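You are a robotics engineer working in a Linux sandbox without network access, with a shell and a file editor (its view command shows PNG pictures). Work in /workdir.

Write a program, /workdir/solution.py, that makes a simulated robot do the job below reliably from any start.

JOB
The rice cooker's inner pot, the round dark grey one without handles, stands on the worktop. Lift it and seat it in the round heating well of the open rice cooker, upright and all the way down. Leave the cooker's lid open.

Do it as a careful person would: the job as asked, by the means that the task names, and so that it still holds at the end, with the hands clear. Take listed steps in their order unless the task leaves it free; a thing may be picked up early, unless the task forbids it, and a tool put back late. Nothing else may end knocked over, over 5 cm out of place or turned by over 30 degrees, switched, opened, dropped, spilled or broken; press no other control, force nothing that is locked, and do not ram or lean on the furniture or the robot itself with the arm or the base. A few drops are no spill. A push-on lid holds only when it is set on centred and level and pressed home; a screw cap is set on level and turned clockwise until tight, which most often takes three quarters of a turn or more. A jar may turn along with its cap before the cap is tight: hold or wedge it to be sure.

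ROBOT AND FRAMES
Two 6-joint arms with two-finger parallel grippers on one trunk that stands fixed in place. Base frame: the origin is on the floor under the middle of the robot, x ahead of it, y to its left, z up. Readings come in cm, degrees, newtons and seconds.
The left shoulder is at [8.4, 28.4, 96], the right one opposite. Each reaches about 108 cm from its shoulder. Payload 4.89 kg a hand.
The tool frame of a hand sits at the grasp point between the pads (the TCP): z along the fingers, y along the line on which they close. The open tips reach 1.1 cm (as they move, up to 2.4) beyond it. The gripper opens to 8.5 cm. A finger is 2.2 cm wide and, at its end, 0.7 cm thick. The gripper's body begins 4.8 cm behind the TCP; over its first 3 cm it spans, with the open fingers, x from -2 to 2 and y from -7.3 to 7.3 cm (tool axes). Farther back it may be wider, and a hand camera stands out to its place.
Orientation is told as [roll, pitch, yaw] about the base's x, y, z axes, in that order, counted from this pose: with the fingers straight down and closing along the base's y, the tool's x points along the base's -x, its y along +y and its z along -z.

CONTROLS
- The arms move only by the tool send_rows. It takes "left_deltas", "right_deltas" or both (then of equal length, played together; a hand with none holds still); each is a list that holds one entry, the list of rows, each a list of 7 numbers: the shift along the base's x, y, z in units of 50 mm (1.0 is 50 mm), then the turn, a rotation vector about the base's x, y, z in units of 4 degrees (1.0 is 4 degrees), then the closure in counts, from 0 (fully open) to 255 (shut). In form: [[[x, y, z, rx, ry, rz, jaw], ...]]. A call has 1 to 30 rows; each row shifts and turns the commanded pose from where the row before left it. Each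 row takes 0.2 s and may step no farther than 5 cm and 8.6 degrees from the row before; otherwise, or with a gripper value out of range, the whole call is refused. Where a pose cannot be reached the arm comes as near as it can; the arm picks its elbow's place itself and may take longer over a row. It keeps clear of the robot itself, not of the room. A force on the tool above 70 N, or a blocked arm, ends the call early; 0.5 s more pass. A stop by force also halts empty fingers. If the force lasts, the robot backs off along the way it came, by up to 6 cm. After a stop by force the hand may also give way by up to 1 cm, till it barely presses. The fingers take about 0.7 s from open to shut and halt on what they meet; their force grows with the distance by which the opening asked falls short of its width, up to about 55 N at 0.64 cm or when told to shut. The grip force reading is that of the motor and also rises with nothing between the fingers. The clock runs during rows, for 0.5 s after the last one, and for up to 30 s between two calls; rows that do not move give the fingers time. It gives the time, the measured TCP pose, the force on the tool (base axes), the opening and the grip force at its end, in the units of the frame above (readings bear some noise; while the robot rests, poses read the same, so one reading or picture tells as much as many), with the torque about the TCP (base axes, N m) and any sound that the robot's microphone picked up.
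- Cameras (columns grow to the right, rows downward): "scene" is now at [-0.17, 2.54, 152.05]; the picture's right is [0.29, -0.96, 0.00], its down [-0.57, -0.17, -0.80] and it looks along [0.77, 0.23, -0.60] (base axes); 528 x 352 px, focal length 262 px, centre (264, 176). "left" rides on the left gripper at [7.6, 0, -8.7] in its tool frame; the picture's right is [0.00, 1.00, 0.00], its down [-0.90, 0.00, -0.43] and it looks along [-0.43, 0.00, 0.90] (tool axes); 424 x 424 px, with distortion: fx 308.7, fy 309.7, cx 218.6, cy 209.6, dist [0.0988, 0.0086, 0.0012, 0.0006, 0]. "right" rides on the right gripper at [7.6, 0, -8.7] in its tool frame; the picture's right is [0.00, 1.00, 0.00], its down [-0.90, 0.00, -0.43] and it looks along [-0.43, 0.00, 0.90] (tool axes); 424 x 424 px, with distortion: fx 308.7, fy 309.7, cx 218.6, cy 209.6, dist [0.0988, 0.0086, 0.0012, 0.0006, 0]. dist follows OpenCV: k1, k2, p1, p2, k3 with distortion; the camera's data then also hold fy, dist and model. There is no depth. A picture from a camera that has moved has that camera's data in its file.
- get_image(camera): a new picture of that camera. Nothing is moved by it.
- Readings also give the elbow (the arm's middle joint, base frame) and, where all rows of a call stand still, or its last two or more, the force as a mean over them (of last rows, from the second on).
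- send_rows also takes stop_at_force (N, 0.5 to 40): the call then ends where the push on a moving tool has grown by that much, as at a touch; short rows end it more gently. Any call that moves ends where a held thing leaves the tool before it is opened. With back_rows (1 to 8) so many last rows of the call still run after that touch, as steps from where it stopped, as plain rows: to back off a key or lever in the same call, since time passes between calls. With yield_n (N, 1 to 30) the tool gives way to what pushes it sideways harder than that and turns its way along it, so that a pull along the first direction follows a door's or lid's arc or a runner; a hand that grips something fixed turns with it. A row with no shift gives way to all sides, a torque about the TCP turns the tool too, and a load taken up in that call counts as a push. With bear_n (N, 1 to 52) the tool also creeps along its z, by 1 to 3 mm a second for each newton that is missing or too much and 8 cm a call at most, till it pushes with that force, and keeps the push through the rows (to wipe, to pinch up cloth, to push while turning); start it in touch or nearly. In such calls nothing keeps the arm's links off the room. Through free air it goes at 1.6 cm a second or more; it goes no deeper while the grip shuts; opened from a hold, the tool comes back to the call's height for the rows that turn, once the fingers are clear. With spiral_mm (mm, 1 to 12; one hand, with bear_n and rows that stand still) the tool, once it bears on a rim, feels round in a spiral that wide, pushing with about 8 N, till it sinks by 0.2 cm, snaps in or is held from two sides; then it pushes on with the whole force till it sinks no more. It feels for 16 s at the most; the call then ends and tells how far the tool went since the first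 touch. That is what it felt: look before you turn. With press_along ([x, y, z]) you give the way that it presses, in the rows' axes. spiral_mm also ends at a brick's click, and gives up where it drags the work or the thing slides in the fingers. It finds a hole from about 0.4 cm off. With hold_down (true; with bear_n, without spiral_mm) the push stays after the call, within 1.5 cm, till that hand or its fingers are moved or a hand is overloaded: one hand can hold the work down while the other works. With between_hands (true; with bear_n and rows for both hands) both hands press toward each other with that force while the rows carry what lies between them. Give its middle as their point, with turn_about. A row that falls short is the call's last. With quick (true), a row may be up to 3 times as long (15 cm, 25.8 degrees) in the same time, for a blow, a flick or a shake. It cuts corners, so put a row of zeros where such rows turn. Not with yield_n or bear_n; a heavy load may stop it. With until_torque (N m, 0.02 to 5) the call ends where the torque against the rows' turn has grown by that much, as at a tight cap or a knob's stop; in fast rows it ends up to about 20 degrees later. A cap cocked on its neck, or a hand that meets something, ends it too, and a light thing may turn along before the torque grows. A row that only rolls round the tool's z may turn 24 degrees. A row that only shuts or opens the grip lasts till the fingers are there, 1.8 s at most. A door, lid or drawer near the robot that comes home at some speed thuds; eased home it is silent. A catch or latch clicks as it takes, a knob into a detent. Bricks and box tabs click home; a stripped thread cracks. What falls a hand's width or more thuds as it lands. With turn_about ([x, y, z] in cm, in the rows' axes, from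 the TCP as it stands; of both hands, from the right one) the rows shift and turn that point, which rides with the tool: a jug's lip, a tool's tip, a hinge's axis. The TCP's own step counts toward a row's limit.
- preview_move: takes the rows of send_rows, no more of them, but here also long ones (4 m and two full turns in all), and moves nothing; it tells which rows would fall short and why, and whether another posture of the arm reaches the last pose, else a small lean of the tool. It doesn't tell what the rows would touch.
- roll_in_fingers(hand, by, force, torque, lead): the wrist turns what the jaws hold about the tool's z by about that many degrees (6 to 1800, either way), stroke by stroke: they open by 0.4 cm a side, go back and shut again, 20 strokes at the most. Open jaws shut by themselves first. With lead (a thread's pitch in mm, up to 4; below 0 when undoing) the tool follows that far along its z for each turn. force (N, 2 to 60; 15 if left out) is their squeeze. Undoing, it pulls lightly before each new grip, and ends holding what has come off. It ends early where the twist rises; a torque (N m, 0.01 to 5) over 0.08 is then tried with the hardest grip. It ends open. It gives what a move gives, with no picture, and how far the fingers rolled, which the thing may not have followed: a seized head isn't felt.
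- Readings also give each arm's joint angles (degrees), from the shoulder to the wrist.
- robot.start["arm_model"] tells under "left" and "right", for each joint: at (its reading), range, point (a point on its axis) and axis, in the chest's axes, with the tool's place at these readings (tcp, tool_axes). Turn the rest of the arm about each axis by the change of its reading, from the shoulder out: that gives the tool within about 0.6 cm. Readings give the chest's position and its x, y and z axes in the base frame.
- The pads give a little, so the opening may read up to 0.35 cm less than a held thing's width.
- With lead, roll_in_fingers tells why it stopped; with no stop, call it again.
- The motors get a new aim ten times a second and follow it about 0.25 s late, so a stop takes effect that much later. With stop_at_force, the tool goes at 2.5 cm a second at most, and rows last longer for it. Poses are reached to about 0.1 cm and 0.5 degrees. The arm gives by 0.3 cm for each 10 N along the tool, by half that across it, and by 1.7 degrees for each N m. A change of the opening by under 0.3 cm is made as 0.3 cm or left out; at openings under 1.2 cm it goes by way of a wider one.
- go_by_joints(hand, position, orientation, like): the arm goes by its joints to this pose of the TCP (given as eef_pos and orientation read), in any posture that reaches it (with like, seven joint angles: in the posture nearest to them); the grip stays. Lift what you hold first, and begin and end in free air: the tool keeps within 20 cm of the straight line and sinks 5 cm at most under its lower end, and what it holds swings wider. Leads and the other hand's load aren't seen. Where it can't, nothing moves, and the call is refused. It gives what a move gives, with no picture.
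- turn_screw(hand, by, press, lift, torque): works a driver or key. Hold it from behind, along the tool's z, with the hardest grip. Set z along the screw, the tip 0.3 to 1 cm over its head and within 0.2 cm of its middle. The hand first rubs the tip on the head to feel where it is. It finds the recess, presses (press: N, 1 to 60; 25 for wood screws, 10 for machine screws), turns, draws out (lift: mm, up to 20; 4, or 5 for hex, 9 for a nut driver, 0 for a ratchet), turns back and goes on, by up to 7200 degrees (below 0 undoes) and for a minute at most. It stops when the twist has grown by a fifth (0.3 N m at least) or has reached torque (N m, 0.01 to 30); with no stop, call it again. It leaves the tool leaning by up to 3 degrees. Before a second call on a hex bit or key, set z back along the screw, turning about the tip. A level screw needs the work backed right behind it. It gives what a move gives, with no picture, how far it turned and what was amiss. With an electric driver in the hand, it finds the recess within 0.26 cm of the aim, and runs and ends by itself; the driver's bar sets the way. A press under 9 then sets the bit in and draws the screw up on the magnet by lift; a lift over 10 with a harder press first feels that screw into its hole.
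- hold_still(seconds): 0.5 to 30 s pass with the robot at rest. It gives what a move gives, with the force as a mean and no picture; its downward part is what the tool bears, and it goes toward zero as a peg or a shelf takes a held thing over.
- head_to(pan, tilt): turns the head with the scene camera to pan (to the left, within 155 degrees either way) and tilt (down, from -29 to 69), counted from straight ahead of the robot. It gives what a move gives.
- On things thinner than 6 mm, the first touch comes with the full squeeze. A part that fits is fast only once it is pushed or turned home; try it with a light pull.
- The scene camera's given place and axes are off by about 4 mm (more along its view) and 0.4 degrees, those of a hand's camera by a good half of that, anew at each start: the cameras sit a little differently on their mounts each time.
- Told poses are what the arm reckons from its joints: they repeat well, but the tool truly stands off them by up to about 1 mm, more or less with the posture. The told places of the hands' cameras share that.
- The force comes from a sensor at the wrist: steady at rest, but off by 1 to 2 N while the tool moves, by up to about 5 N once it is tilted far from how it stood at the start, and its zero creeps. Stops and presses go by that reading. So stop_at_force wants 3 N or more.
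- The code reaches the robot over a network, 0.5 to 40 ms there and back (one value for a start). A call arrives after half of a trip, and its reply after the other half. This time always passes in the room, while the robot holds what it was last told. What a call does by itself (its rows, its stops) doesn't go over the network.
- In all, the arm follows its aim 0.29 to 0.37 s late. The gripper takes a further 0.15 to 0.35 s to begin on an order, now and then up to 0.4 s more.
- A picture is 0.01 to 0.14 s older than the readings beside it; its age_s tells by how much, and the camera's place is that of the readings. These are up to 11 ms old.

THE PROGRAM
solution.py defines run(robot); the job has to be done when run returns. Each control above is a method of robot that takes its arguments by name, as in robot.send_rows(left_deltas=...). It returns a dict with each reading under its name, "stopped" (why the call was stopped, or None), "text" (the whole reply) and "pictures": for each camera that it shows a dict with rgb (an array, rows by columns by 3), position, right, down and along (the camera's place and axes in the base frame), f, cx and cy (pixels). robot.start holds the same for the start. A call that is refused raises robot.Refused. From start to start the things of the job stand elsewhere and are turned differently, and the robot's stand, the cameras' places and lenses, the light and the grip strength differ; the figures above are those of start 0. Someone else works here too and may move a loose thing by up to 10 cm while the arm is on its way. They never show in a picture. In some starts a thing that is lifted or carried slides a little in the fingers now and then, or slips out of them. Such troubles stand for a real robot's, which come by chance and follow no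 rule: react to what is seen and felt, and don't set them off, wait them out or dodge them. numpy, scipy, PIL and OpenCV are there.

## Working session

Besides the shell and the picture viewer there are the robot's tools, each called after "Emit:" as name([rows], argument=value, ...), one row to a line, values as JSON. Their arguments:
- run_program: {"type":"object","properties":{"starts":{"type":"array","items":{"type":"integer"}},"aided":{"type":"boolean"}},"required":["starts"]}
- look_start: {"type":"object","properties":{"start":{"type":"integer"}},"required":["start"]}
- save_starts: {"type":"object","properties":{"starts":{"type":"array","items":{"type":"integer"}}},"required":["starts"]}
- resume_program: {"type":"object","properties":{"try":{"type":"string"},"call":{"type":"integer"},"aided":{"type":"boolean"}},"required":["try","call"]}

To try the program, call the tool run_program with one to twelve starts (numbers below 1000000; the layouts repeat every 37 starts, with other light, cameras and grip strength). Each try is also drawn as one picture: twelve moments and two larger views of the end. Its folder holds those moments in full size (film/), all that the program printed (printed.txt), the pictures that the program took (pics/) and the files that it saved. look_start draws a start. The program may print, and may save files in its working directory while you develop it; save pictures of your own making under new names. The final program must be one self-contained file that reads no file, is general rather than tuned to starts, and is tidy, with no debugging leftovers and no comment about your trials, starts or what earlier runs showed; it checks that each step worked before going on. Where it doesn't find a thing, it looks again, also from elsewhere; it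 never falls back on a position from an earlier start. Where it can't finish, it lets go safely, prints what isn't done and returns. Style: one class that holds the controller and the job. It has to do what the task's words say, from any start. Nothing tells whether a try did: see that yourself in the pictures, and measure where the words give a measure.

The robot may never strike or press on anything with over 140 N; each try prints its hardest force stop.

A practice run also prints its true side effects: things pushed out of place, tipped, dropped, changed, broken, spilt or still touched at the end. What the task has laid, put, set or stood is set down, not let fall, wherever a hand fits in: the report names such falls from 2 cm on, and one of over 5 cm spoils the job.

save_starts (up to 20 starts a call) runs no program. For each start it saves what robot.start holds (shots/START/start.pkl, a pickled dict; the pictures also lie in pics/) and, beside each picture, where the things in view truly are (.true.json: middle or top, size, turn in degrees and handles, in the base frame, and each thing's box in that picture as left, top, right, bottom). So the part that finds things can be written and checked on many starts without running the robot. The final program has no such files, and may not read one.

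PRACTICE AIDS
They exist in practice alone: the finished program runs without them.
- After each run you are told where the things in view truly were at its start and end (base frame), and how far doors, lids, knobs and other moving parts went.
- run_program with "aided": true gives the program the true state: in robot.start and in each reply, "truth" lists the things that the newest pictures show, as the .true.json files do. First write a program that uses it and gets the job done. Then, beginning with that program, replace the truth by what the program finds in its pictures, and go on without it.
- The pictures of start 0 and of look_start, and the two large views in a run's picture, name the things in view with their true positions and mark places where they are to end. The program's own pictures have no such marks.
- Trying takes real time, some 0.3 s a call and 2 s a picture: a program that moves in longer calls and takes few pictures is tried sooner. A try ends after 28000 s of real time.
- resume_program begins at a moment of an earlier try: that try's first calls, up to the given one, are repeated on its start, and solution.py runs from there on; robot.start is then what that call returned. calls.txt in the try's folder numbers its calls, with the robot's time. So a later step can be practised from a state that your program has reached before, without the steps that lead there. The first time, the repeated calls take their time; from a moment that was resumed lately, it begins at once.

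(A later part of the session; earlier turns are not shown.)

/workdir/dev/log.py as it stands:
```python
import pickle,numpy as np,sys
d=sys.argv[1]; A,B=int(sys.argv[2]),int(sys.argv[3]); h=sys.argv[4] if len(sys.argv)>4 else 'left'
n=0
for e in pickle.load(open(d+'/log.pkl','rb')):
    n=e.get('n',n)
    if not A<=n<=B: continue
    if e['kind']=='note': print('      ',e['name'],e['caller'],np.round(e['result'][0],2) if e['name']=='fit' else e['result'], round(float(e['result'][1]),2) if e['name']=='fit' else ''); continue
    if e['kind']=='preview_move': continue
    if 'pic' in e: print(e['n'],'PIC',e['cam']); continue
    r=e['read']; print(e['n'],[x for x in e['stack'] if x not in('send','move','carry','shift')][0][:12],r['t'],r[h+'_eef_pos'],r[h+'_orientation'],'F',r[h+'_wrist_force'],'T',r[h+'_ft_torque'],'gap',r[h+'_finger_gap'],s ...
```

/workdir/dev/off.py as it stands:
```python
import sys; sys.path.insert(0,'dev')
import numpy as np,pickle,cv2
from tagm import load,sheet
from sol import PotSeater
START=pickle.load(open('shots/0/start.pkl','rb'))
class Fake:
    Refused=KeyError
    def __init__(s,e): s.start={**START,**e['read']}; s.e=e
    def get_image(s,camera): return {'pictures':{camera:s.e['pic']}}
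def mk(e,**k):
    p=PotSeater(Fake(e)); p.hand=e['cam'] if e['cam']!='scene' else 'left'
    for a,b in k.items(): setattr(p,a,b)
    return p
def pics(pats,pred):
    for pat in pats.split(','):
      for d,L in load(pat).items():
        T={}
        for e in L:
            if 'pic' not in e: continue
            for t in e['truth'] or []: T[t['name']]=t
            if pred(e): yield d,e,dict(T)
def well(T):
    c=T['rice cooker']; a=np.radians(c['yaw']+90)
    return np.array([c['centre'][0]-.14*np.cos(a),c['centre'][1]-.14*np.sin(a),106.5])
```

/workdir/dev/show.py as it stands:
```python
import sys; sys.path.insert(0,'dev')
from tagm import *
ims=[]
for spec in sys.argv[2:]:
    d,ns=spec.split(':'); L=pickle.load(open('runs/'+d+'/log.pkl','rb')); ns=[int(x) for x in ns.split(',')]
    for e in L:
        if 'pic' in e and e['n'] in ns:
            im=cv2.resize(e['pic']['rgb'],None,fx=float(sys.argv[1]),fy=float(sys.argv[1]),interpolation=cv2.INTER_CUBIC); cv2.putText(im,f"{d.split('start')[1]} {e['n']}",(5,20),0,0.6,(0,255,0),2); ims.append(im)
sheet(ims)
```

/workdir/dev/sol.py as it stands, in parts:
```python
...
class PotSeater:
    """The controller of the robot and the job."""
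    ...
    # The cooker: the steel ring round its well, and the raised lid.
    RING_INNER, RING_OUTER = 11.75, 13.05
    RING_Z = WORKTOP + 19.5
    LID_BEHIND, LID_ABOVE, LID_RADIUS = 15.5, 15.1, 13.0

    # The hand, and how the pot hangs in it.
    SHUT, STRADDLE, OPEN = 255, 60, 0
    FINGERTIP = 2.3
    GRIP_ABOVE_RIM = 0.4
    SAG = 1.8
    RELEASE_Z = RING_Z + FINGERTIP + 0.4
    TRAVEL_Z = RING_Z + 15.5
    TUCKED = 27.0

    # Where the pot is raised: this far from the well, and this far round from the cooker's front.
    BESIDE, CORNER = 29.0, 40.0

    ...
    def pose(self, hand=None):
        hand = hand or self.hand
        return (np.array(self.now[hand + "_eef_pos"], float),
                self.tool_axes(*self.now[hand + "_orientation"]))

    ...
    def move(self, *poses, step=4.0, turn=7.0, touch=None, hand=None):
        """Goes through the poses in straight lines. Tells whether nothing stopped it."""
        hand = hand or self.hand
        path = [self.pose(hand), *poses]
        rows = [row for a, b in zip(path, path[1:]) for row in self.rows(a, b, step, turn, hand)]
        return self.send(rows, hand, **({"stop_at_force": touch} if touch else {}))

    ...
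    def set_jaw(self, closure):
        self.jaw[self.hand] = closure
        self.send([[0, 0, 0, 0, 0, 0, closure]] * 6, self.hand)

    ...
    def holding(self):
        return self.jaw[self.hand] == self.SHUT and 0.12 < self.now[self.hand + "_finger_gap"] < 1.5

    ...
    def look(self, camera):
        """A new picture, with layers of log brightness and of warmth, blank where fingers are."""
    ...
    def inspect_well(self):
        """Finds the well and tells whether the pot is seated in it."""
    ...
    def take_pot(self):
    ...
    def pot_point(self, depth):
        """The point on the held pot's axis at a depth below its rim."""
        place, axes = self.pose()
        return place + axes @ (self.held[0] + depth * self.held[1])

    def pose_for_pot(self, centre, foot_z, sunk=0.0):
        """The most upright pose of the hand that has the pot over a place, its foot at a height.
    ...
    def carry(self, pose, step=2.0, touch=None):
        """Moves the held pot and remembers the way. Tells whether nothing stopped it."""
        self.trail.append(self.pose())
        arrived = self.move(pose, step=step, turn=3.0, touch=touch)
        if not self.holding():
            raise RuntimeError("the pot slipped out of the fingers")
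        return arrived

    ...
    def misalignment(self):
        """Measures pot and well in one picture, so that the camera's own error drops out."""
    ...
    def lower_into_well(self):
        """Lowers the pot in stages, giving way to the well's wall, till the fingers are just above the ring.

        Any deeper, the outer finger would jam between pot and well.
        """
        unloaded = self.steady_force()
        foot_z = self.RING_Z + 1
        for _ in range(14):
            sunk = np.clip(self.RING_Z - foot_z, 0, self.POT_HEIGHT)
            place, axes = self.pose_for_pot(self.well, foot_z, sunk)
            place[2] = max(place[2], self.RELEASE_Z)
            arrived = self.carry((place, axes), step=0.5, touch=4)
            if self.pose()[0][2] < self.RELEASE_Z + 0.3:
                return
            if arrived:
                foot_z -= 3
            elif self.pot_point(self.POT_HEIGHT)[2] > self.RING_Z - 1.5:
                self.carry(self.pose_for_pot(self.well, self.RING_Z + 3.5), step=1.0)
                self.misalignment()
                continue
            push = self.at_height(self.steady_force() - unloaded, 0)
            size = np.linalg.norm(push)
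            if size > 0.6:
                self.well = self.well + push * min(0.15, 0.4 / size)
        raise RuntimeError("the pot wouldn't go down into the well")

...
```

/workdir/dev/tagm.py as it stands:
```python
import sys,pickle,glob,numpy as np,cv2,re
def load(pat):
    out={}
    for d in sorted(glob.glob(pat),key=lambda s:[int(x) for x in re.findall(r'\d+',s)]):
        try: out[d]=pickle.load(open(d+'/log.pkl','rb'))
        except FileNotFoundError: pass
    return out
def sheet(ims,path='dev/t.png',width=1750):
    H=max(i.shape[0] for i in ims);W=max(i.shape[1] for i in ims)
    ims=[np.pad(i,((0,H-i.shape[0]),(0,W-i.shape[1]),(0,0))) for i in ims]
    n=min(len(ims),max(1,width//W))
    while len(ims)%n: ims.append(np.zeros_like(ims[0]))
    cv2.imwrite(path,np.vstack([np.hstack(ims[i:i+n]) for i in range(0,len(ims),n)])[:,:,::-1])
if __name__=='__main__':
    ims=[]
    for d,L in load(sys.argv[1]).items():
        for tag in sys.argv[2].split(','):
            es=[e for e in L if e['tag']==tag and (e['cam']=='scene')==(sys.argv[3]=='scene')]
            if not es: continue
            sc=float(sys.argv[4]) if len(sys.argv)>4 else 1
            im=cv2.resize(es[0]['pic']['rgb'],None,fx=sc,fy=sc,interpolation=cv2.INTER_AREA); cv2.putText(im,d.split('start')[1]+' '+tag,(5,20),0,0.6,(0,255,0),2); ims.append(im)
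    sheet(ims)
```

```bash
cd /workdir && ls runs/018_start82/film runs/018_start78/film | tr '\n' ' '; python3 dev/log.py runs/018_start82 34 60 | cut -c1-170; python3 dev/log.py runs/018_start78 172 280 right | cut -c1-170 | grep -v "steady\|PIC"; python3 dev/show.py 2 018_start78:34,153,163 018_start82:27,35
```

```text
runs/018_start78/film: 00_0s.png 01_11s.png 02_41s.png 03_58s.png 04_78s.png 05_98s.png 06_113s.png 07_134s.png 08_163s.png 09_196s.png 10_234s.png 11_269s.png  runs/018_start82/film: 00_0s.png 01_12s.png 02_18s.png 03_32s.png 04_43s.png 05_54s.png 06_73s.png 07_84s.png 08_96s.png 09_117s.png 10_134s.png 11_144s.png 34 view_from_ab 47.2 [73.96, 46.52, 121.99] [-0.1, 0.1, 3.9] F [0.1, 0.2, 0.0] T [-0.01, 0.0, -0.01] gap 8.53 
35 PIC left
       fit measure_ring [ 84.88  47.2  106.5 ] 0.82
       pot_in_well inspect_well False 
37 view_from_ab 50.3 [61.75, 8.13, 118.19] [0.3, 0.1, -31.3] F [0.3, 0.0, 0.3] T [-0.01, 0.04, 0.0] gap 8.53 
38 PIC left
       fit measure_rim [ 62.4   -3.68 101.2 ] 0.17
40 rise 51.4 [61.73, 8.14, 122.01] [0.2, 0.0, -31.3] F [0.1, 0.0, 0.0] T [0.01, 0.02, -0.01] gap 8.53 
41 tuck 54.1 [28.99, 27.95, 120.02] [0.2, -0.1, -31.3] F [0.1, -0.2, 0.1] T [0.04, 0.03, -0.01] gap 8.53 
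42 PIC scene
       spot_pot sightings [ 65.   26.  101.2] 
44 view_from_ab 56.2 [52.56, 29.34, 118.22] [-0.1, 0.3, -15.3] F [-0.4, 0.0, -0.3] T [0.0, -0.06, 0.0] gap 8.53 
45 PIC left
       fit measure_rim [ 65.64  25.68 101.2 ] 0.87
47 straddle_wal 59.7 [55.5, 28.45, 108.78] [-0.1, -0.4, -105.2] F [-0.1, -0.1, 0.4] T [0.01, -0.03, 0.0] gap 6.53 
48 PIC left
       fit measure_rim [ 65.96  25.76 101.2 ] 1.0
50 straddle_wal 63.5 [55.73, 28.49, 101.51] [0.2, -0.1, -105.1] F [-0.4, -0.1, -0.3] T [0.0, -0.07, 0.02] gap 6.53 
51 PIC left
       fit measure_rim [ 65.92  25.8  101.2 ] 0.97
52 set_jaw 66.4 [55.72, 28.48, 101.52] [0.6, -0.1, -105.0] F [-0.5, -0.6, 0.0] T [0.1, -0.22, -0.08] gap 0.29 
53 PIC left
       fit measure_hold [-0.2  10.49  0.73] 1.0
54 bring_over_w 68.0 [55.79, 28.46, 105.53] [0.3, -0.1, -105.1] F [0.5, 0.2, -0.5] T [-0.04, 0.07, -0.01] gap 0.0 row 4 (left hand): the held thing left the t
55 set_jaw 70.8 [55.79, 28.47, 105.54] [0.3, -0.1, -105.1] F [0.2, 0.1, -0.5] T [-0.01, 0.03, -0.01] gap 6.55 
56 let_go 73.1 [55.79, 28.47, 109.57] [0.3, -0.1, -105.1] F [0.3, -0.5, -0.4] T [0.08, 0.03, -0.01] gap 6.55 
58 rise 74.6 [55.74, 28.44, 121.91] [0.3, -0.1, -105.1] F [0.0, -0.4, -0.3] T [0.06, 0.01, 0.0] gap 6.55 
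60 view_from_ab 78.6 [73.98, 46.51, 122.08] [0.1, 0.2, 3.7] F [-0.1, -0.4, -0.4] T [0.05, -0.02, 0.0] gap 8.53 
173 rise 147.1 [41.07, -51.13, 122.05] [-0.3, -0.3, -104.8] F [0.4, 0.0, -0.6] T [-0.01, 0.05, -0.02] gap 6.54 
176 view_from_ab 151.8 [79.62, -35.24, 122.04] [-0.3, 0.4, 5.5] F [0.1, -0.1, 0.3] T [0.01, 0.01, -0.01] gap 8.5 
       fit measure_ring [ 93.48 -33.68 106.5 ] 0.56
       pot_in_well inspect_well False 
179 view_from_ab 155.6 [38.53, -50.62, 118.22] [-0.2, -0.2, -14.6] F [0.2, 0.3, -0.3] T [-0.04, 0.05, -0.01] gap 8.5 
       fit measure_rim [ 50.8  -53.16 101.2 ] 0.83
182 straddle_wal 158.9 [40.69, -50.55, 108.62] [0.0, -0.2, -104.4] F [0.1, -0.7, 0.2] T [0.1, 0.01, 0.02] gap 6.51 
       fit measure_rim [ 50.76 -53.56 101.2 ] 0.98
185 straddle_wal 162.6 [40.51, -50.97, 101.66] [0.1, -0.2, -104.3] F [0.3, 0.3, 0.1] T [-0.06, 0.05, 0.01] gap 6.51 
       fit measure_rim [ 50.64 -53.6  101.2 ] 0.99
187 set_jaw 165.4 [40.51, -51.04, 101.65] [0.4, -0.1, -104.2] F [-0.2, 0.8, 0.5] T [0.02, -0.18, 0.09] gap 0.28 
       fit measure_hold [-1.12 10.57  0.73] 0.99
189 bring_over_w 166.8 [40.48, -51.04, 105.79] [0.1, -0.2, -104.3] F [0.3, -0.2, -0.6] T [0.02, 0.05, -0.02] gap 0.0 
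190 set_jaw 169.5 [40.48, -51.04, 105.65] [0.2, 0.1, -104.3] F [-0.1, -0.3, -0.1] T [0.02, 0.0, -0.01] gap 6.47 
191 let_go 171.7 [40.46, -51.04, 109.61] [0.2, 0.1, -104.3] F [0.4, 0.4, -0.4] T [-0.06, 0.06, -0.03] gap 6.47 
193 rise 173.1 [40.52, -51.07, 122.0] [0.2, 0.0, -104.3] F [0.1, 0.0, -0.3] T [0.0, 0.02, 0.0] gap 6.47 
196 view_from_ab 177.0 [79.63, -35.05, 121.93] [0.1, 0.1, 5.4] F [0.0, 0.4, -0.5] T [-0.05, -0.01, 0.01] gap 8.47 
       fit measure_ring [ 93.44 -33.64 106.5 ] 0.7
       pot_in_well inspect_well False 
199 view_from_ab 180.3 [38.01, -50.25, 118.3] [-0.1, -0.2, -14.6] F [0.6, 0.3, 0.3] T [-0.02, 0.09, 0.0] gap 8.47 
       fit measure_rim [ 49.24 -53.96 101.2 ] 0.83
202 straddle_wal 183.6 [39.21, -51.23, 108.65] [-0.2, -0.1, -105.4] F [-0.1, -0.3, 0.0] T [0.05, -0.01, 0.01] gap 6.47 
       fit measure_rim [ 49.2  -54.28 101.2 ] 0.98
205 straddle_wal 187.3 [39.07, -51.31, 101.65] [0.2, -0.1, -105.7] F [0.2, 0.1, 0.6] T [-0.02, 0.03, 0.01] gap 6.47 
       fit measure_rim [ 49.12 -54.4  101.2 ] 0.99
207 set_jaw 190.3 [39.07, -51.31, 101.65] [0.5, -0.1, -105.7] F [0.1, 1.6, 0.7] T [-0.17, -0.13, 0.14] gap 0.28 
       fit measure_hold [-0.36 10.57  0.73] 0.99
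209 bring_over_w 191.8 [38.99, -51.33, 105.6] [-0.4, -0.1, -105.7] F [-0.1, -0.2, -3.7] T [0.12, 0.32, -0.02] gap 0.28 
211 <genexpr> 193.2 [47.98, -50.19, 105.75] [0.2, 0.0, -102.5] F [0.3, -0.1, -0.4] T [0.0, 0.05, 0.0] gap 0.0 row 5 (right hand): the held thing left the 
212 set_jaw 195.8 [48.01, -50.18, 105.83] [0.3, 0.0, -102.5] F [0.1, -0.3, -0.1] T [0.03, 0.02, 0.01] gap 6.51 
213 let_go 198.0 [47.99, -50.15, 109.82] [0.3, 0.0, -102.5] F [0.3, 0.0, -0.6] T [0.0, 0.04, 0.0] gap 6.51 
215 rise 199.5 [47.94, -50.13, 121.98] [0.4, 0.0, -102.5] F [0.4, -0.1, -0.7] T [0.0, 0.04, -0.01] gap 6.51 
218 view_from_ab 203.3 [79.5, -34.93, 122.02] [-0.2, -0.4, 5.6] F [-0.4, 0.2, -0.6] T [-0.02, -0.07, 0.0] gap 8.5 
       fit measure_ring [ 93.48 -33.6  106.5 ] 0.58
       pot_in_well inspect_well False 
221 view_from_ab 206.4 [36.64, -50.83, 118.05] [0.2, 0.0, -16.2] F [-0.1, 0.1, -0.3] T [-0.01, 0.02, -0.01] gap 8.5 
       fit measure_rim [ 52.12 -53.04 101.2 ] 0.82
224 straddle_wal 209.8 [42.0, -50.53, 108.77] [-0.4, 0.3, -103.5] F [-0.3, -0.1, 0.0] T [0.02, -0.03, 0.01] gap 6.51 
       fit measure_rim [ 52.08 -53.36 101.2 ] 0.99
227 straddle_wal 213.4 [41.88, -50.84, 101.53] [0.1, 0.2, -103.3] F [-0.2, -0.3, 0.3] T [0.04, -0.03, -0.01] gap 6.51 
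       fit measure_rim [ 52.  -53.4 101.2] 0.99
229 set_jaw 216.4 [41.89, -50.84, 101.52] [0.5, 0.2, -103.5] F [0.2, -0.6, 0.1] T [0.01, -0.2, -0.02] gap 0.28 
       fit measure_hold [ 0.4  10.61  0.73] 0.99
231 bring_over_w 217.9 [41.78, -50.83, 105.58] [-0.3, -0.1, -103.5] F [0.2, -0.2, -4.0] T [0.09, 0.37, -0.01] gap 0.28 
233 <genexpr> 220.3 [59.66, -49.36, 105.9] [0.6, -0.1, -97.3] F [0.0, 0.1, -3.8] T [0.0, 0.33, 0.0] gap 0.28 
235 bring_over_w 222.9 [59.47, -49.35, 124.94] [0.0, -0.1, -97.8] F [0.2, 0.0, -3.6] T [0.03, 0.37, -0.01] gap 0.28 
       fit measure_hold [ 0.36 10.61  0.73] 0.99
241 bring_over_w 234.3 [81.84, -35.06, 124.42] [5.8, 0.4, -84.6] F [-0.3, -0.4, -2.7] T [0.0, 0.37, 0.01] gap 0.32 
       fit measure_hold [ 0.56 10.65  0.73] 0.99
       fit measure_ring [ 93.64 -33.84 106.5 ] 0.88
       misalignment bring_over_well 0.5866989226227165 
247 lower_into_w 238.2 [82.6, -35.37, 122.11] [4.0, 0.0, -84.4] F [-0.5, -0.5, -4.0] T [0.0, 0.3, 0.01] gap 0.32 
251 lower_into_w 241.5 [83.04, -35.32, 119.14] [2.1, -0.2, -84.9] F [0.1, -0.5, -3.6] T [0.02, 0.36, -0.01] gap 0.32 
254 lower_into_w 244.7 [83.47, -35.39, 116.42] [0.1, 0.1, -84.4] F [0.2, -0.3, -3.3] T [-0.01, 0.37, 0.0] gap 0.32 
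257 lower_into_w 247.8 [83.42, -35.29, 113.49] [0.0, -0.3, -84.9] F [0.7, -0.3, -2.9] T [0.0, 0.45, 0.0] gap 0.32 
260 lower_into_w 251.2 [83.33, -35.42, 111.12] [0.0, -0.1, -84.4] F [-4.4, -1.8, -3.1] T [0.04, 0.28, 0.06] gap 0.28 row 7 (right hand): the force on the tool ch
263 lower_into_w 253.5 [83.04, -35.39, 110.43] [-0.2, 0.3, -84.9] F [0.0, 0.0, -4.0] T [-0.05, 0.35, -0.01] gap 0.28 
266 lower_into_w 256.9 [82.95, -35.56, 109.14] [0.1, -0.1, -84.8] F [0.4, 0.0, -3.8] T [0.06, 0.2, 0.05] gap 0.28 
267 set_jaw 259.5 [82.9, -35.58, 109.12] [0.2, -0.3, -84.7] F [0.3, -0.5, -0.3] T [0.06, 0.04, -0.01] gap 6.54 
268 let_go 261.7 [82.9, -35.58, 113.14] [0.2, -0.3, -84.7] F [0.4, -0.3, -0.8] T [0.05, 0.07, -0.02] gap 6.54 
271 rise 262.9 [79.93, -35.88, 121.95] [0.1, -0.1, -84.7] F [0.2, -0.7, -0.7] T [0.09, 0.03, 0.0] gap 6.54 
274 view_from_ab 266.1 [79.25, -35.13, 122.01] [0.2, -0.1, 5.2] F [0.1, -0.4, -0.4] T [0.07, 0.02, 0.0] gap 8.5 
       fit measure_ring [ 93.48 -33.56 106.5 ] 0.59
       pot_in_well inspect_well True 
276 tuck 269.3 [32.94, -39.49, 119.95] [0.3, -0.3, 5.3] F [0.3, -0.4, -0.9] T [0.05, 0.04, -0.01] gap 8.5 
```

View /workdir/runs/018_start82/film.png

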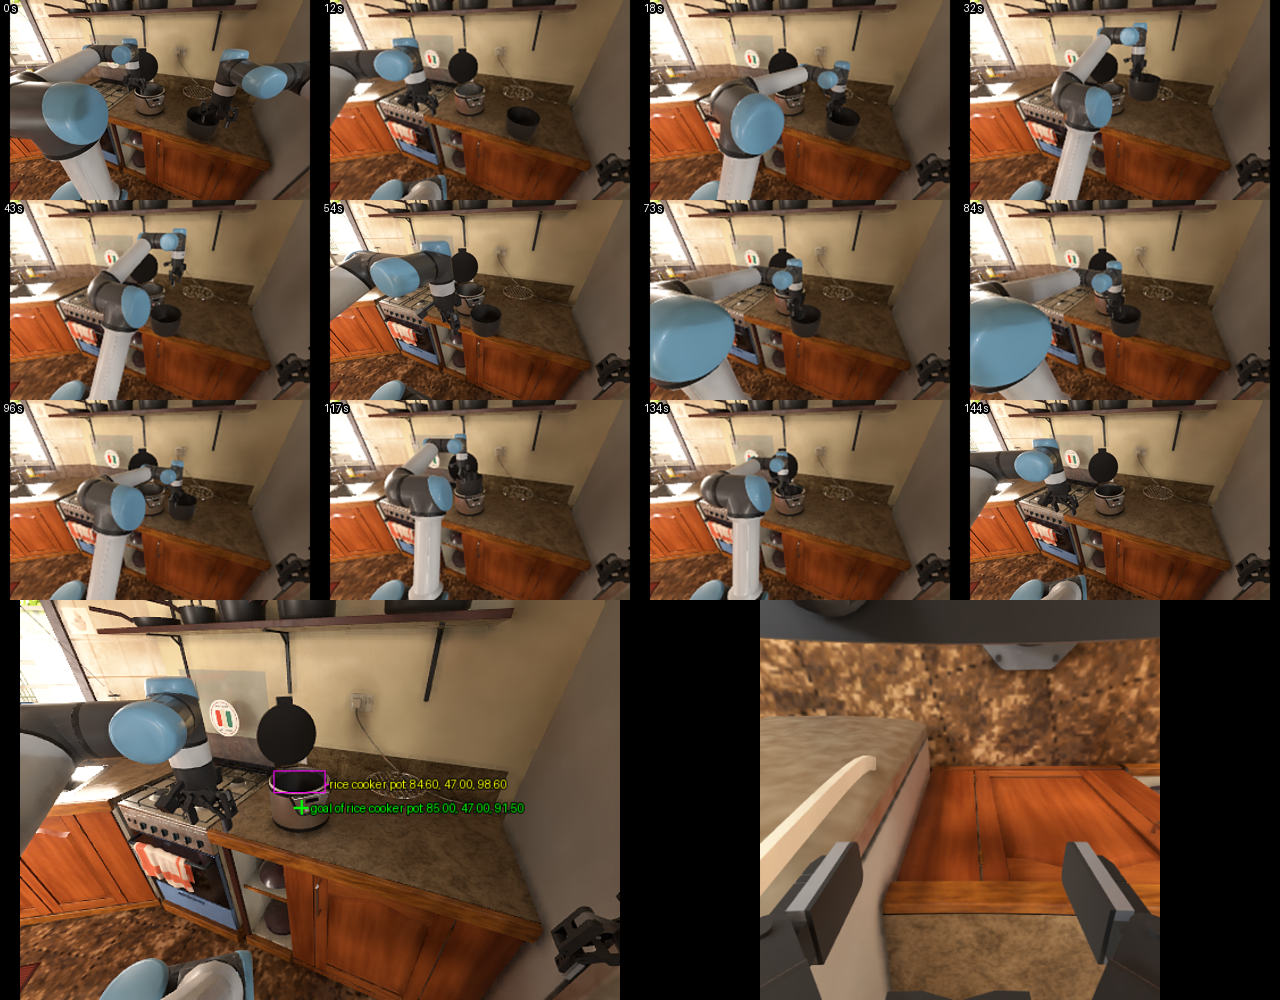

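```bash
cd /workdir && cat > dev/slides.py <<'E'
import sys; sys.path.insert(0,'dev')
import pickle,glob,numpy as np
for pat in sys.argv[1:]:
  for d in sorted(glob.glob(pat)):
    L=pickle.load(open(d+'/log.pkl','rb')); out=[]; big=False; base=None
    for e in L:
        if e['kind']=='send_rows' and 'left the tool' in str(e['read']['stopped']):
            h='left' if 'left hand' in e['read']['stopped'] else 'right'; out.append('OUT@%.0f'%e['read'][h+'_eef_pos'][2]); big=True
        if 'pic' not in e or e['cam']=='scene' or not e['truth']: continue
        r=e['read']; h=e['cam']
        if not .12<r[h+'_finger_gap']<1.0: continue
        T={t['name']:t for t in e['truth']}
        if 'rice cooker pot' not in T: out.append('?'); continue
        p=T['rice cooker pot']; z=r[h+'_eef_pos'][2]; lean=r[h+'_orientation'][0]
        drop=z-p['centre'][2]+10.5*np.sin(np.radians(lean))
        if z<103: out.append('|'); base=drop; continue
        out.append('%.1f/%d°'%(drop-base,p['tilt'])); big|=drop-base>.6
    if big: print(d[5:],' '.join(out))
E
python3 dev/slides.py 'runs/011_*' 'runs/012_*' 'runs/014_*' 'runs/015_*'; python3 - <<'E'
import pickle,glob,numpy as np
print('unaided: carry calls with the load or the gap changed')
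for d in sorted(glob.glob('/workdir/runs/01[3678]_*')):
    h='right' if d.endswith(('start41','start78')) else 'left'
    L=[e for e in pickle.load(open(d+'/log.pkl','rb')) if e['kind']=='send_rows' and 'carry' in e['stack']]
    g=[e['read'][h+'_finger_gap'] for e in L]
    ch=[(e['n'],round(e['read'][h+'_eef_pos'][2]),a,b) for e,a,b in zip(L[1:],g,g[1:]) if abs(a-b)>.06 and a>0 and 'lower_into_well' not in e['stack']]
    if ch: print(d[-11:],ch)
E
```

```text
011_start21 | OUT@121 | 0.2/2° 0.7/2°
012_start21 | OUT@116 | OUT@106 | 0.2/2° 0.7/2°
012_start29 | 0.6/2° 1.3/3°
012_start30 | 0.2/2° 1.5/4° 1.5/4°
012_start31 | OUT@106 | 0.2/1° 0.2/2°
014_start8 | OUT@106 | OUT@106 | 0.2/2°
014_start9 | 0.8/3°
015_start21 | OUT@104 | 0.8/1° 0.9/1°
015_start31 | 2.7/2° 3.3/4°
015_start8 | OUT@104 | 1.1/1° 1.6/2°
unaided: carry calls with the load or the gap changed
013_start38 [(24, 106, 0.52, 0.44), (29, 125, 0.44, 0.32)]
017_start63 [(35, 106, 0.55, 0.0), (75, 106, 0.3, 0.0)]
018_start78 [(25, 106, 0.45, 0.28), (189, 106, 0.38, 0.0), (211, 106, 0.28, 0.0)]
018_start81 [(36, 106, 0.27, 0.0)]
018_start82 [(54, 106, 0.29, 0.0)]
```

View /workdir/dev/t.png

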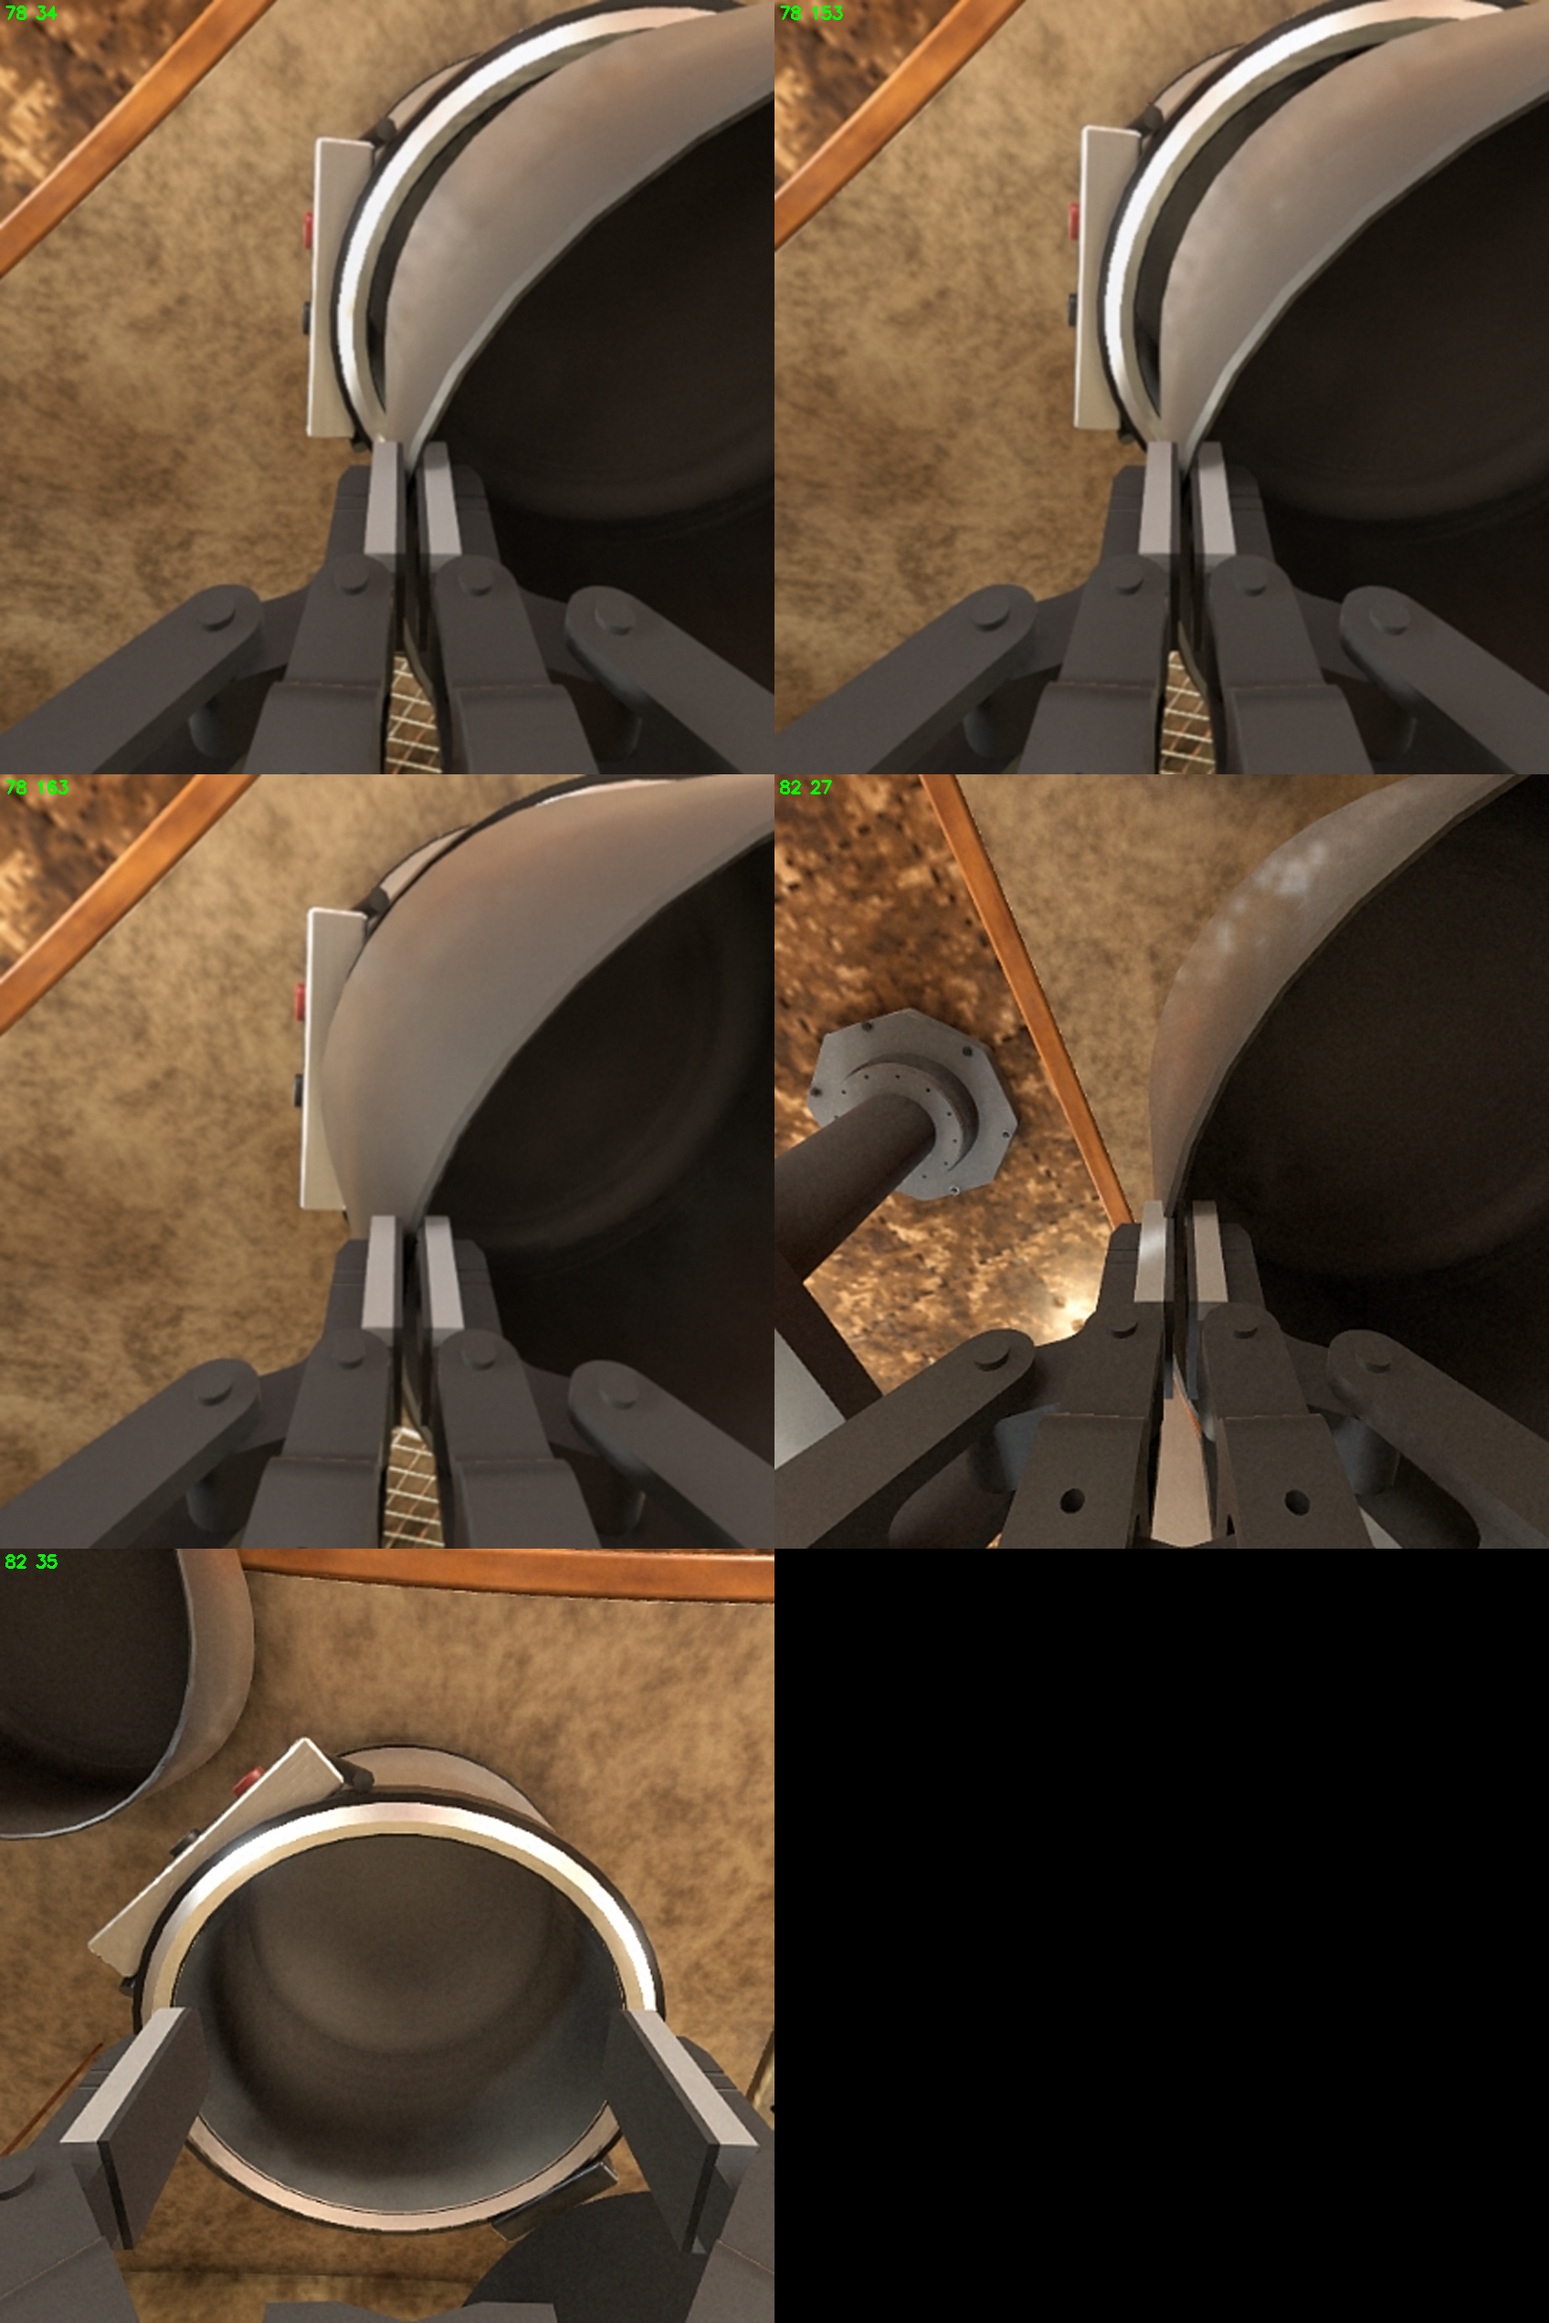

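```bash
cd /workdir && cp dev/sol.py dev/sol_v3.py && cat > dev/depths.py <<'E'

# ---- development only: pictures of the held pot at known grip depths ----
PotSeater.GRIP_ABOVE_RIM = -1.2
def _run(self):
    self.inspect_well(); self.take_pot()
    p0, a0 = self.pose()
    for up in (0, 0.8, 1.6, 2.1, 2.5, 2.8):
        if up:
            self.set_jaw(200); self.move((p0 + up * self.UP, a0), step=1.0); self.set_jaw(255); self.look(self.hand)
        self.move((p0 + (up + 4) * self.UP, a0), step=1.0); self.look(self.hand)
        if up in (0, 1.6, 2.5):
            self.move((p0 + (up + 12) * self.UP, a0), step=2.0); self.look(self.hand)
        self.move((p0 + up * self.UP, a0), step=1.0)
        if not self.holding(): print('lost at', up); break
    self.set_jaw(60)
PotSeater.run = _run
E
cat dev/sol.py dev/depths.py dev/harness.py > solution.py
```

```text
(no output)
```

Emit:
run_program(starts=[0,1,3,4,13,17], aided=true)

```text
start 0: the program ran to its end; ended at 85 s after 66 calls; force stops 0; side effects: none; picture: runs/019_start0/film.png
truly, at the start (base frame, cm): rice cooker pot middle [72.2, -4.9, 94.1], turned -136.0 degrees; rice cooker cook key middle [72.8, 38.3, 100.7], slid to -0.0 (shut 0.0, open 0.3); rice cooker stop key middle [76.4, 34.8, 100.7], slid to -0.0 (shut 0.0, open 0.3); rice cooker middle [85.1, 47.1, 97.0], turned -45.0 degrees
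truly, at the end (base frame, cm): rice cooker pot middle [71.9, -5.5, 94.1], turned -141.0 degrees
truly, parts that move: rice cooker cook key slides from 0 (shut) to 3 (open) mm: -0 at the start, -0 to -0 on the way, -0 at the end; rice cooker stop key slides from 0 (shut) to 3 (open) mm: -0 at the start, -0 to -0 on the way, -0 at the end; rice cooker lid turns from 0 (shut) to 92 (open) degrees: 91.5 at the start, 91.5 to 91.5 on the way, 91.5 at the end

start 1: the program ran to its end; ended at 86 s after 66 calls; force stops 0; side effects: none; picture: runs/019_start1/film.png
truly, at the start (base frame, cm): rice cooker pot middle [75.7, 8.2, 94.1], turned -88.0 degrees; rice cooker cook key middle [72.8, 38.3, 100.7], slid to -0.0 (shut 0.0, open 0.3); rice cooker stop key middle [76.4, 34.8, 100.7], slid to -0.0 (shut 0.0, open 0.3); rice cooker middle [85.1, 47.1, 97.0], turned -45.0 degrees
truly, at the end (base frame, cm): rice cooker pot middle [75.0, 7.0, 94.1], turned -101.0 degrees; rice cooker middle [85.1, 47.1, 97.0], turned -45.0 degrees; grill rack middle [108.5, 9.0, 93.9], turned -65.0 degrees
truly, parts that move: rice cooker cook key slides from 0 (shut) to 3 (open) mm: -0 at the start, -0 to -0 on the way, -0 at the end; rice cooker stop key slides from 0 (shut) to 3 (open) mm: -0 at the start, -0 to -0 on the way, -0 at the end; rice cooker lid turns from 0 (shut) to 92 (open) degrees: 91.5 at the start, 91.5 to 91.5 on the way, 91.5 at the end

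start 3: the program ran to its end; ended at 86 s after 66 calls; force stops 0; side effects: none; picture: runs/019_start3/film.png
truly, at the start (base frame, cm): rice cooker pot middle [70.5, -4.0, 94.1], turned -116.0 degrees; rice cooker cook key middle [72.8, 43.3, 100.7], slid to -0.0 (shut 0.0, open 0.3); rice cooker stop key middle [76.4, 39.8, 100.7], slid to -0.0 (shut 0.0, open 0.3); rice cooker middle [85.1, 52.1, 97.0], turned -45.0 degrees
truly, at the end (base frame, cm): rice cooker pot middle [71.1, -3.3, 94.1], turned -111.0 degrees
truly, parts that move: rice cooker cook key slides from 0 (shut) to 3 (open) mm: -0 at the start, -0 to -0 on the way, -0 at the end; rice cooker stop key slides from 0 (shut) to 3 (open) mm: -0 at the start, -0 to -0 on the way, -0 at the end; rice cooker lid turns from 0 (shut) to 92 (open) degrees: 91.5 at the start, 91.5 to 91.5 on the way, 91.5 at the end

start 4: the program ran to its end; ended at 95 s after 79 calls; force stops 0; side effects: none; picture: runs/019_start4/film.png
truly, at the start (base frame, cm): rice cooker pot middle [51.1, -53.9, 94.1], turned 41.0 degrees
truly, at the end (base frame, cm): rice cooker pot middle [48.2, -60.9, 94.1], turned 49.0 degrees
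truly, parts that move: rice cooker stop key slides from 0 (shut) to 3 (open) mm: -0 at the start, -0 to -0 on the way, -0 at the end; rice cooker cook key slides from 0 (shut) to 3 (open) mm: -0 at the start, -0 to -0 on the way, -0 at the end; rice cooker lid turns from 0 (shut) to 92 (open) degrees: 91.5 at the start, 91.5 to 91.5 on the way, 91.5 at the end
  stop 19 straddle_wall t 19.0 stopped in row 14 (right hand): the force on the tool changed by as mu

start 13: the program ran to its end; ended at 87 s after 66 calls; force stops 0; side effects: none; picture: runs/019_start13/film.png
truly, at the start (base frame, cm): rice cooker pot middle [72.6, 2.2, 94.1], turned 180.0 degrees; rice cooker middle [85.1, 42.1, 97.0], turned -45.0 degrees; rice cooker lid middle [96.1, 53.0, 121.6], turned to 91.5 degrees (shut 0.0, open 92.0)
truly, at the end (base frame, cm): rice cooker pot middle [73.1, 2.7, 94.1], turned -176.0 degrees; rice cooker middle [85.1, 42.1, 97.0], turned -45.0 degrees
truly, parts that move: rice cooker lid turns from 0 (shut) to 92 (open) degrees: 91.5 at the start, 91.5 to 91.5 on the way, 91.5 at the end; rice cooker cook key slides from 0 (shut) to 3 (open) mm: -0 at the start, -0 to -0 on the way, -0 at the end; rice cooker stop key slides from 0 (shut) to 3 (open) mm: -0 at the start, -0 to -0 on the way, -0 at the end

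start 17: the program ran to its end; ended at 82 s after 66 calls; force stops 0; side effects: none; picture: runs/019_start17/film.png
truly, at the start (base frame, cm): rice cooker pot middle [73.9, 13.4, 94.1], turned 22.0 degrees; rice cooker cook key middle [72.8, 43.3, 100.7], slid to -0.0 (shut 0.0, open 0.3); rice cooker middle [85.1, 52.1, 97.0], turned -45.0 degrees; rice cooker lid middle [96.1, 63.0, 121.6], turned to 91.5 degrees (shut 0.0, open 92.0)
truly, at the end (base frame, cm): rice cooker pot middle [73.8, 13.6, 94.1], turned 22.0 degrees; rice cooker middle [85.1, 52.1, 97.0], turned -45.0 degrees; grill rack middle [108.5, 14.0, 93.9], turned -65.0 degrees
truly, parts that move: rice cooker cook key slides from 0 (shut) to 3 (open) mm: -0 at the start, -0 to -0 on the way, -0 at the end; rice cooker lid turns from 0 (shut) to 92 (open) degrees: 91.5 at the start, 91.5 to 91.5 on the way, 91.5 at the end; rice cooker stop key slides from 0 (shut) to 3 (open) mm: -0 at the start, -0 to -0 on the way, -0 at the end
```

```bash
cd /workdir && python3 - <<'E'
s=open('dev/sol.py').read()
def rep(a,b):
    global s
    assert s.count(a)==1,a
    s=s.replace(a,b)
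rep("GRIP_ABOVE_RIM = 0.4","GRIP_ABOVE_RIM = -1.0")
rep("""            if arrived:
                foot_z -= 3
            elif self.pot_point(self.POT_HEIGHT)[2] > self.RING_Z - 1.5:
                self.carry(self.pose_for_pot(self.well, self.RING_Z + 3.5), step=1.0)
                self.misalignment()
                continue
""","""            if arrived:
                foot_z -= 3
""")
open('dev/sol.py','w').write(s)
E
cat > dev/extra.py <<'E'

# ---- development only: a picture after each move with the pot, for the true pose ----
_carry = PotSeater.carry
def _seen(self, pose, step=2.0, touch=None):
    r = _carry(self, pose, step, touch); self.look(self.hand); return r
PotSeater.carry = _seen
E
cat dev/sol.py dev/extra.py dev/harness.py > solution.py
cat > dev/held.py <<'E'
import sys; sys.path.insert(0,'dev')
import pickle,glob,numpy as np
from off import mk
def held(pats):
  """pictures of a gripped pot: dir, entry, true centre in the tool frame, tilt, index of the grip"""
  for pat in pats:
    for d in sorted(glob.glob(pat)):
      L=pickle.load(open(d+'/log.pkl','rb')); g=0
      for e in L:
        if e['kind']=='send_rows' and 'set_jaw' in e['stack'] and 'take_pot' in e['stack']: g+=1
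        if 'pic' not in e or e['cam']=='scene' or not e['truth']: continue
        r=e['read']; h=e['cam']; T={t['name']:t for t in e['truth']}
        if not .12<r[h+'_finger_gap']<1.0 or 'rice cooker pot' not in T: continue
        p=mk(e); P,A=p.pose(); t=T['rice cooker pot']
        yield d,e,(np.array(t['centre'])-P)@A,t,g
if __name__=='__main__':
  last=None
  for d,e,c,t,g in held(sys.argv[1:]):
    if d!=last: print('\n'+d[5:],end=' '); last=d
    z=e['read'][e['cam']+'_eef_pos'][2]
    print('|' if z<104 and t['foot_top_z'][0]<87.2 else '','(%.1f %.1f %.1f %d°)'%(*c,t['tilt']),end='')
  print()
E
python3 dev/held.py 'runs/019_*'
```

```text
019_start0 | (-0.5 10.4 5.9 0°) (-0.6 10.3 6.1 1°) (-0.6 10.3 6.1 1°)| (-0.5 10.4 6.8 0°) (-0.6 10.3 7.0 1°)| (-0.6 10.4 7.6 0°) (-0.6 10.3 7.8 2°) (-0.6 10.3 7.9 1°)| (-0.6 10.4 8.1 0°) (-0.6 10.3 8.3 2°)| (-0.6 10.4 8.5 0°) (-0.6 10.0 9.0 3°) (-0.6 10.0 9.1 3°)| (-0.6 10.5 8.7 0°) (-0.5 9.7 9.7 5°)
019_start1 | (-0.3 10.6 6.0 0°) (-0.3 10.6 6.1 2°) (-0.3 10.5 6.9 1°)| (-0.7 10.6 5.9 0°) (-1.2 10.0 9.7 6°)| (-1.3 10.5 5.6 0°) (-1.3 10.4 5.8 1°) (-1.3 10.5 5.8 1°)| (-1.7 10.3 8.1 0°) (-1.7 10.2 8.4 2°)| (-1.6 10.5 8.5 0°) (-1.7 10.1 9.0 3°) (-1.5 10.1 9.0 3°)| (-1.7 10.4 8.8 0°) (-1.6 9.5 10.1 7°)
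019_start13 | (0.2 10.7 5.9 0°) (0.2 10.5 6.1 1°) (0.2 10.5 6.1 1°)| (0.2 10.6 6.8 0°) (0.2 10.6 6.9 1°)| (0.3 10.6 7.6 0°) (0.3 10.5 7.7 2°) (0.3 10.5 7.7 1°)| (0.5 10.6 8.1 0°) (0.5 10.5 8.3 2°)| (0.5 10.6 8.4 0°) (0.4 10.4 8.7 2°) (0.5 10.3 8.8 2°)| (0.6 10.6 8.8 0°) (0.5 10.2 9.4 4°)
019_start17 | (0.0 10.4 5.9 0°) (0.1 10.3 6.1 2°) (0.1 10.3 6.1 1°)| (0.2 10.4 6.7 0°) (0.2 10.3 6.9 1°)| (0.2 10.4 7.6 0°) (0.3 10.3 7.8 1°) (0.3 10.3 7.8 2°)| (0.2 10.5 8.0 0°) (0.3 10.3 8.3 2°)| (0.3 10.5 8.5 0°) (0.2 10.2 8.9 3°) (0.3 10.1 9.0 3°)| (0.4 10.5 8.7 0°) (0.3 9.9 9.6 5°)
019_start3 | (1.1 10.4 6.0 0°) (1.0 10.3 6.1 1°) (1.0 10.3 6.2 1°)| (1.1 10.4 6.9 0°) (1.1 10.4 7.0 1°)| (1.1 10.3 7.7 0°) (1.1 10.3 7.9 2°) (1.1 10.3 8.0 1°)| (1.1 10.4 7.9 0°) (1.1 10.3 8.2 2°)| (1.1 10.4 8.5 0°) (1.1 10.1 9.0 3°) (1.1 10.1 9.0 3°)| (1.1 10.4 8.8 0°) (1.1 9.7 9.8 6°)
019_start4 | (1.4 10.4 5.9 0°) (1.4 10.3 6.1 2°) (1.4 10.4 6.1 1°)| (1.4 10.4 6.7 0°) (1.3 10.3 6.8 1°)| (1.3 10.3 7.5 0°) (1.3 10.3 7.7 1°) (1.3 10.3 7.7 1°)| (1.3 10.3 8.1 0°) (1.3 10.2 8.4 2°)| (1.3 10.4 8.4 0°) (1.3 10.2 8.8 2°) (1.3 10.1 8.8 2°)| (1.3 10.4 8.7 0°) (1.3 9.8 9.5 5°)
```

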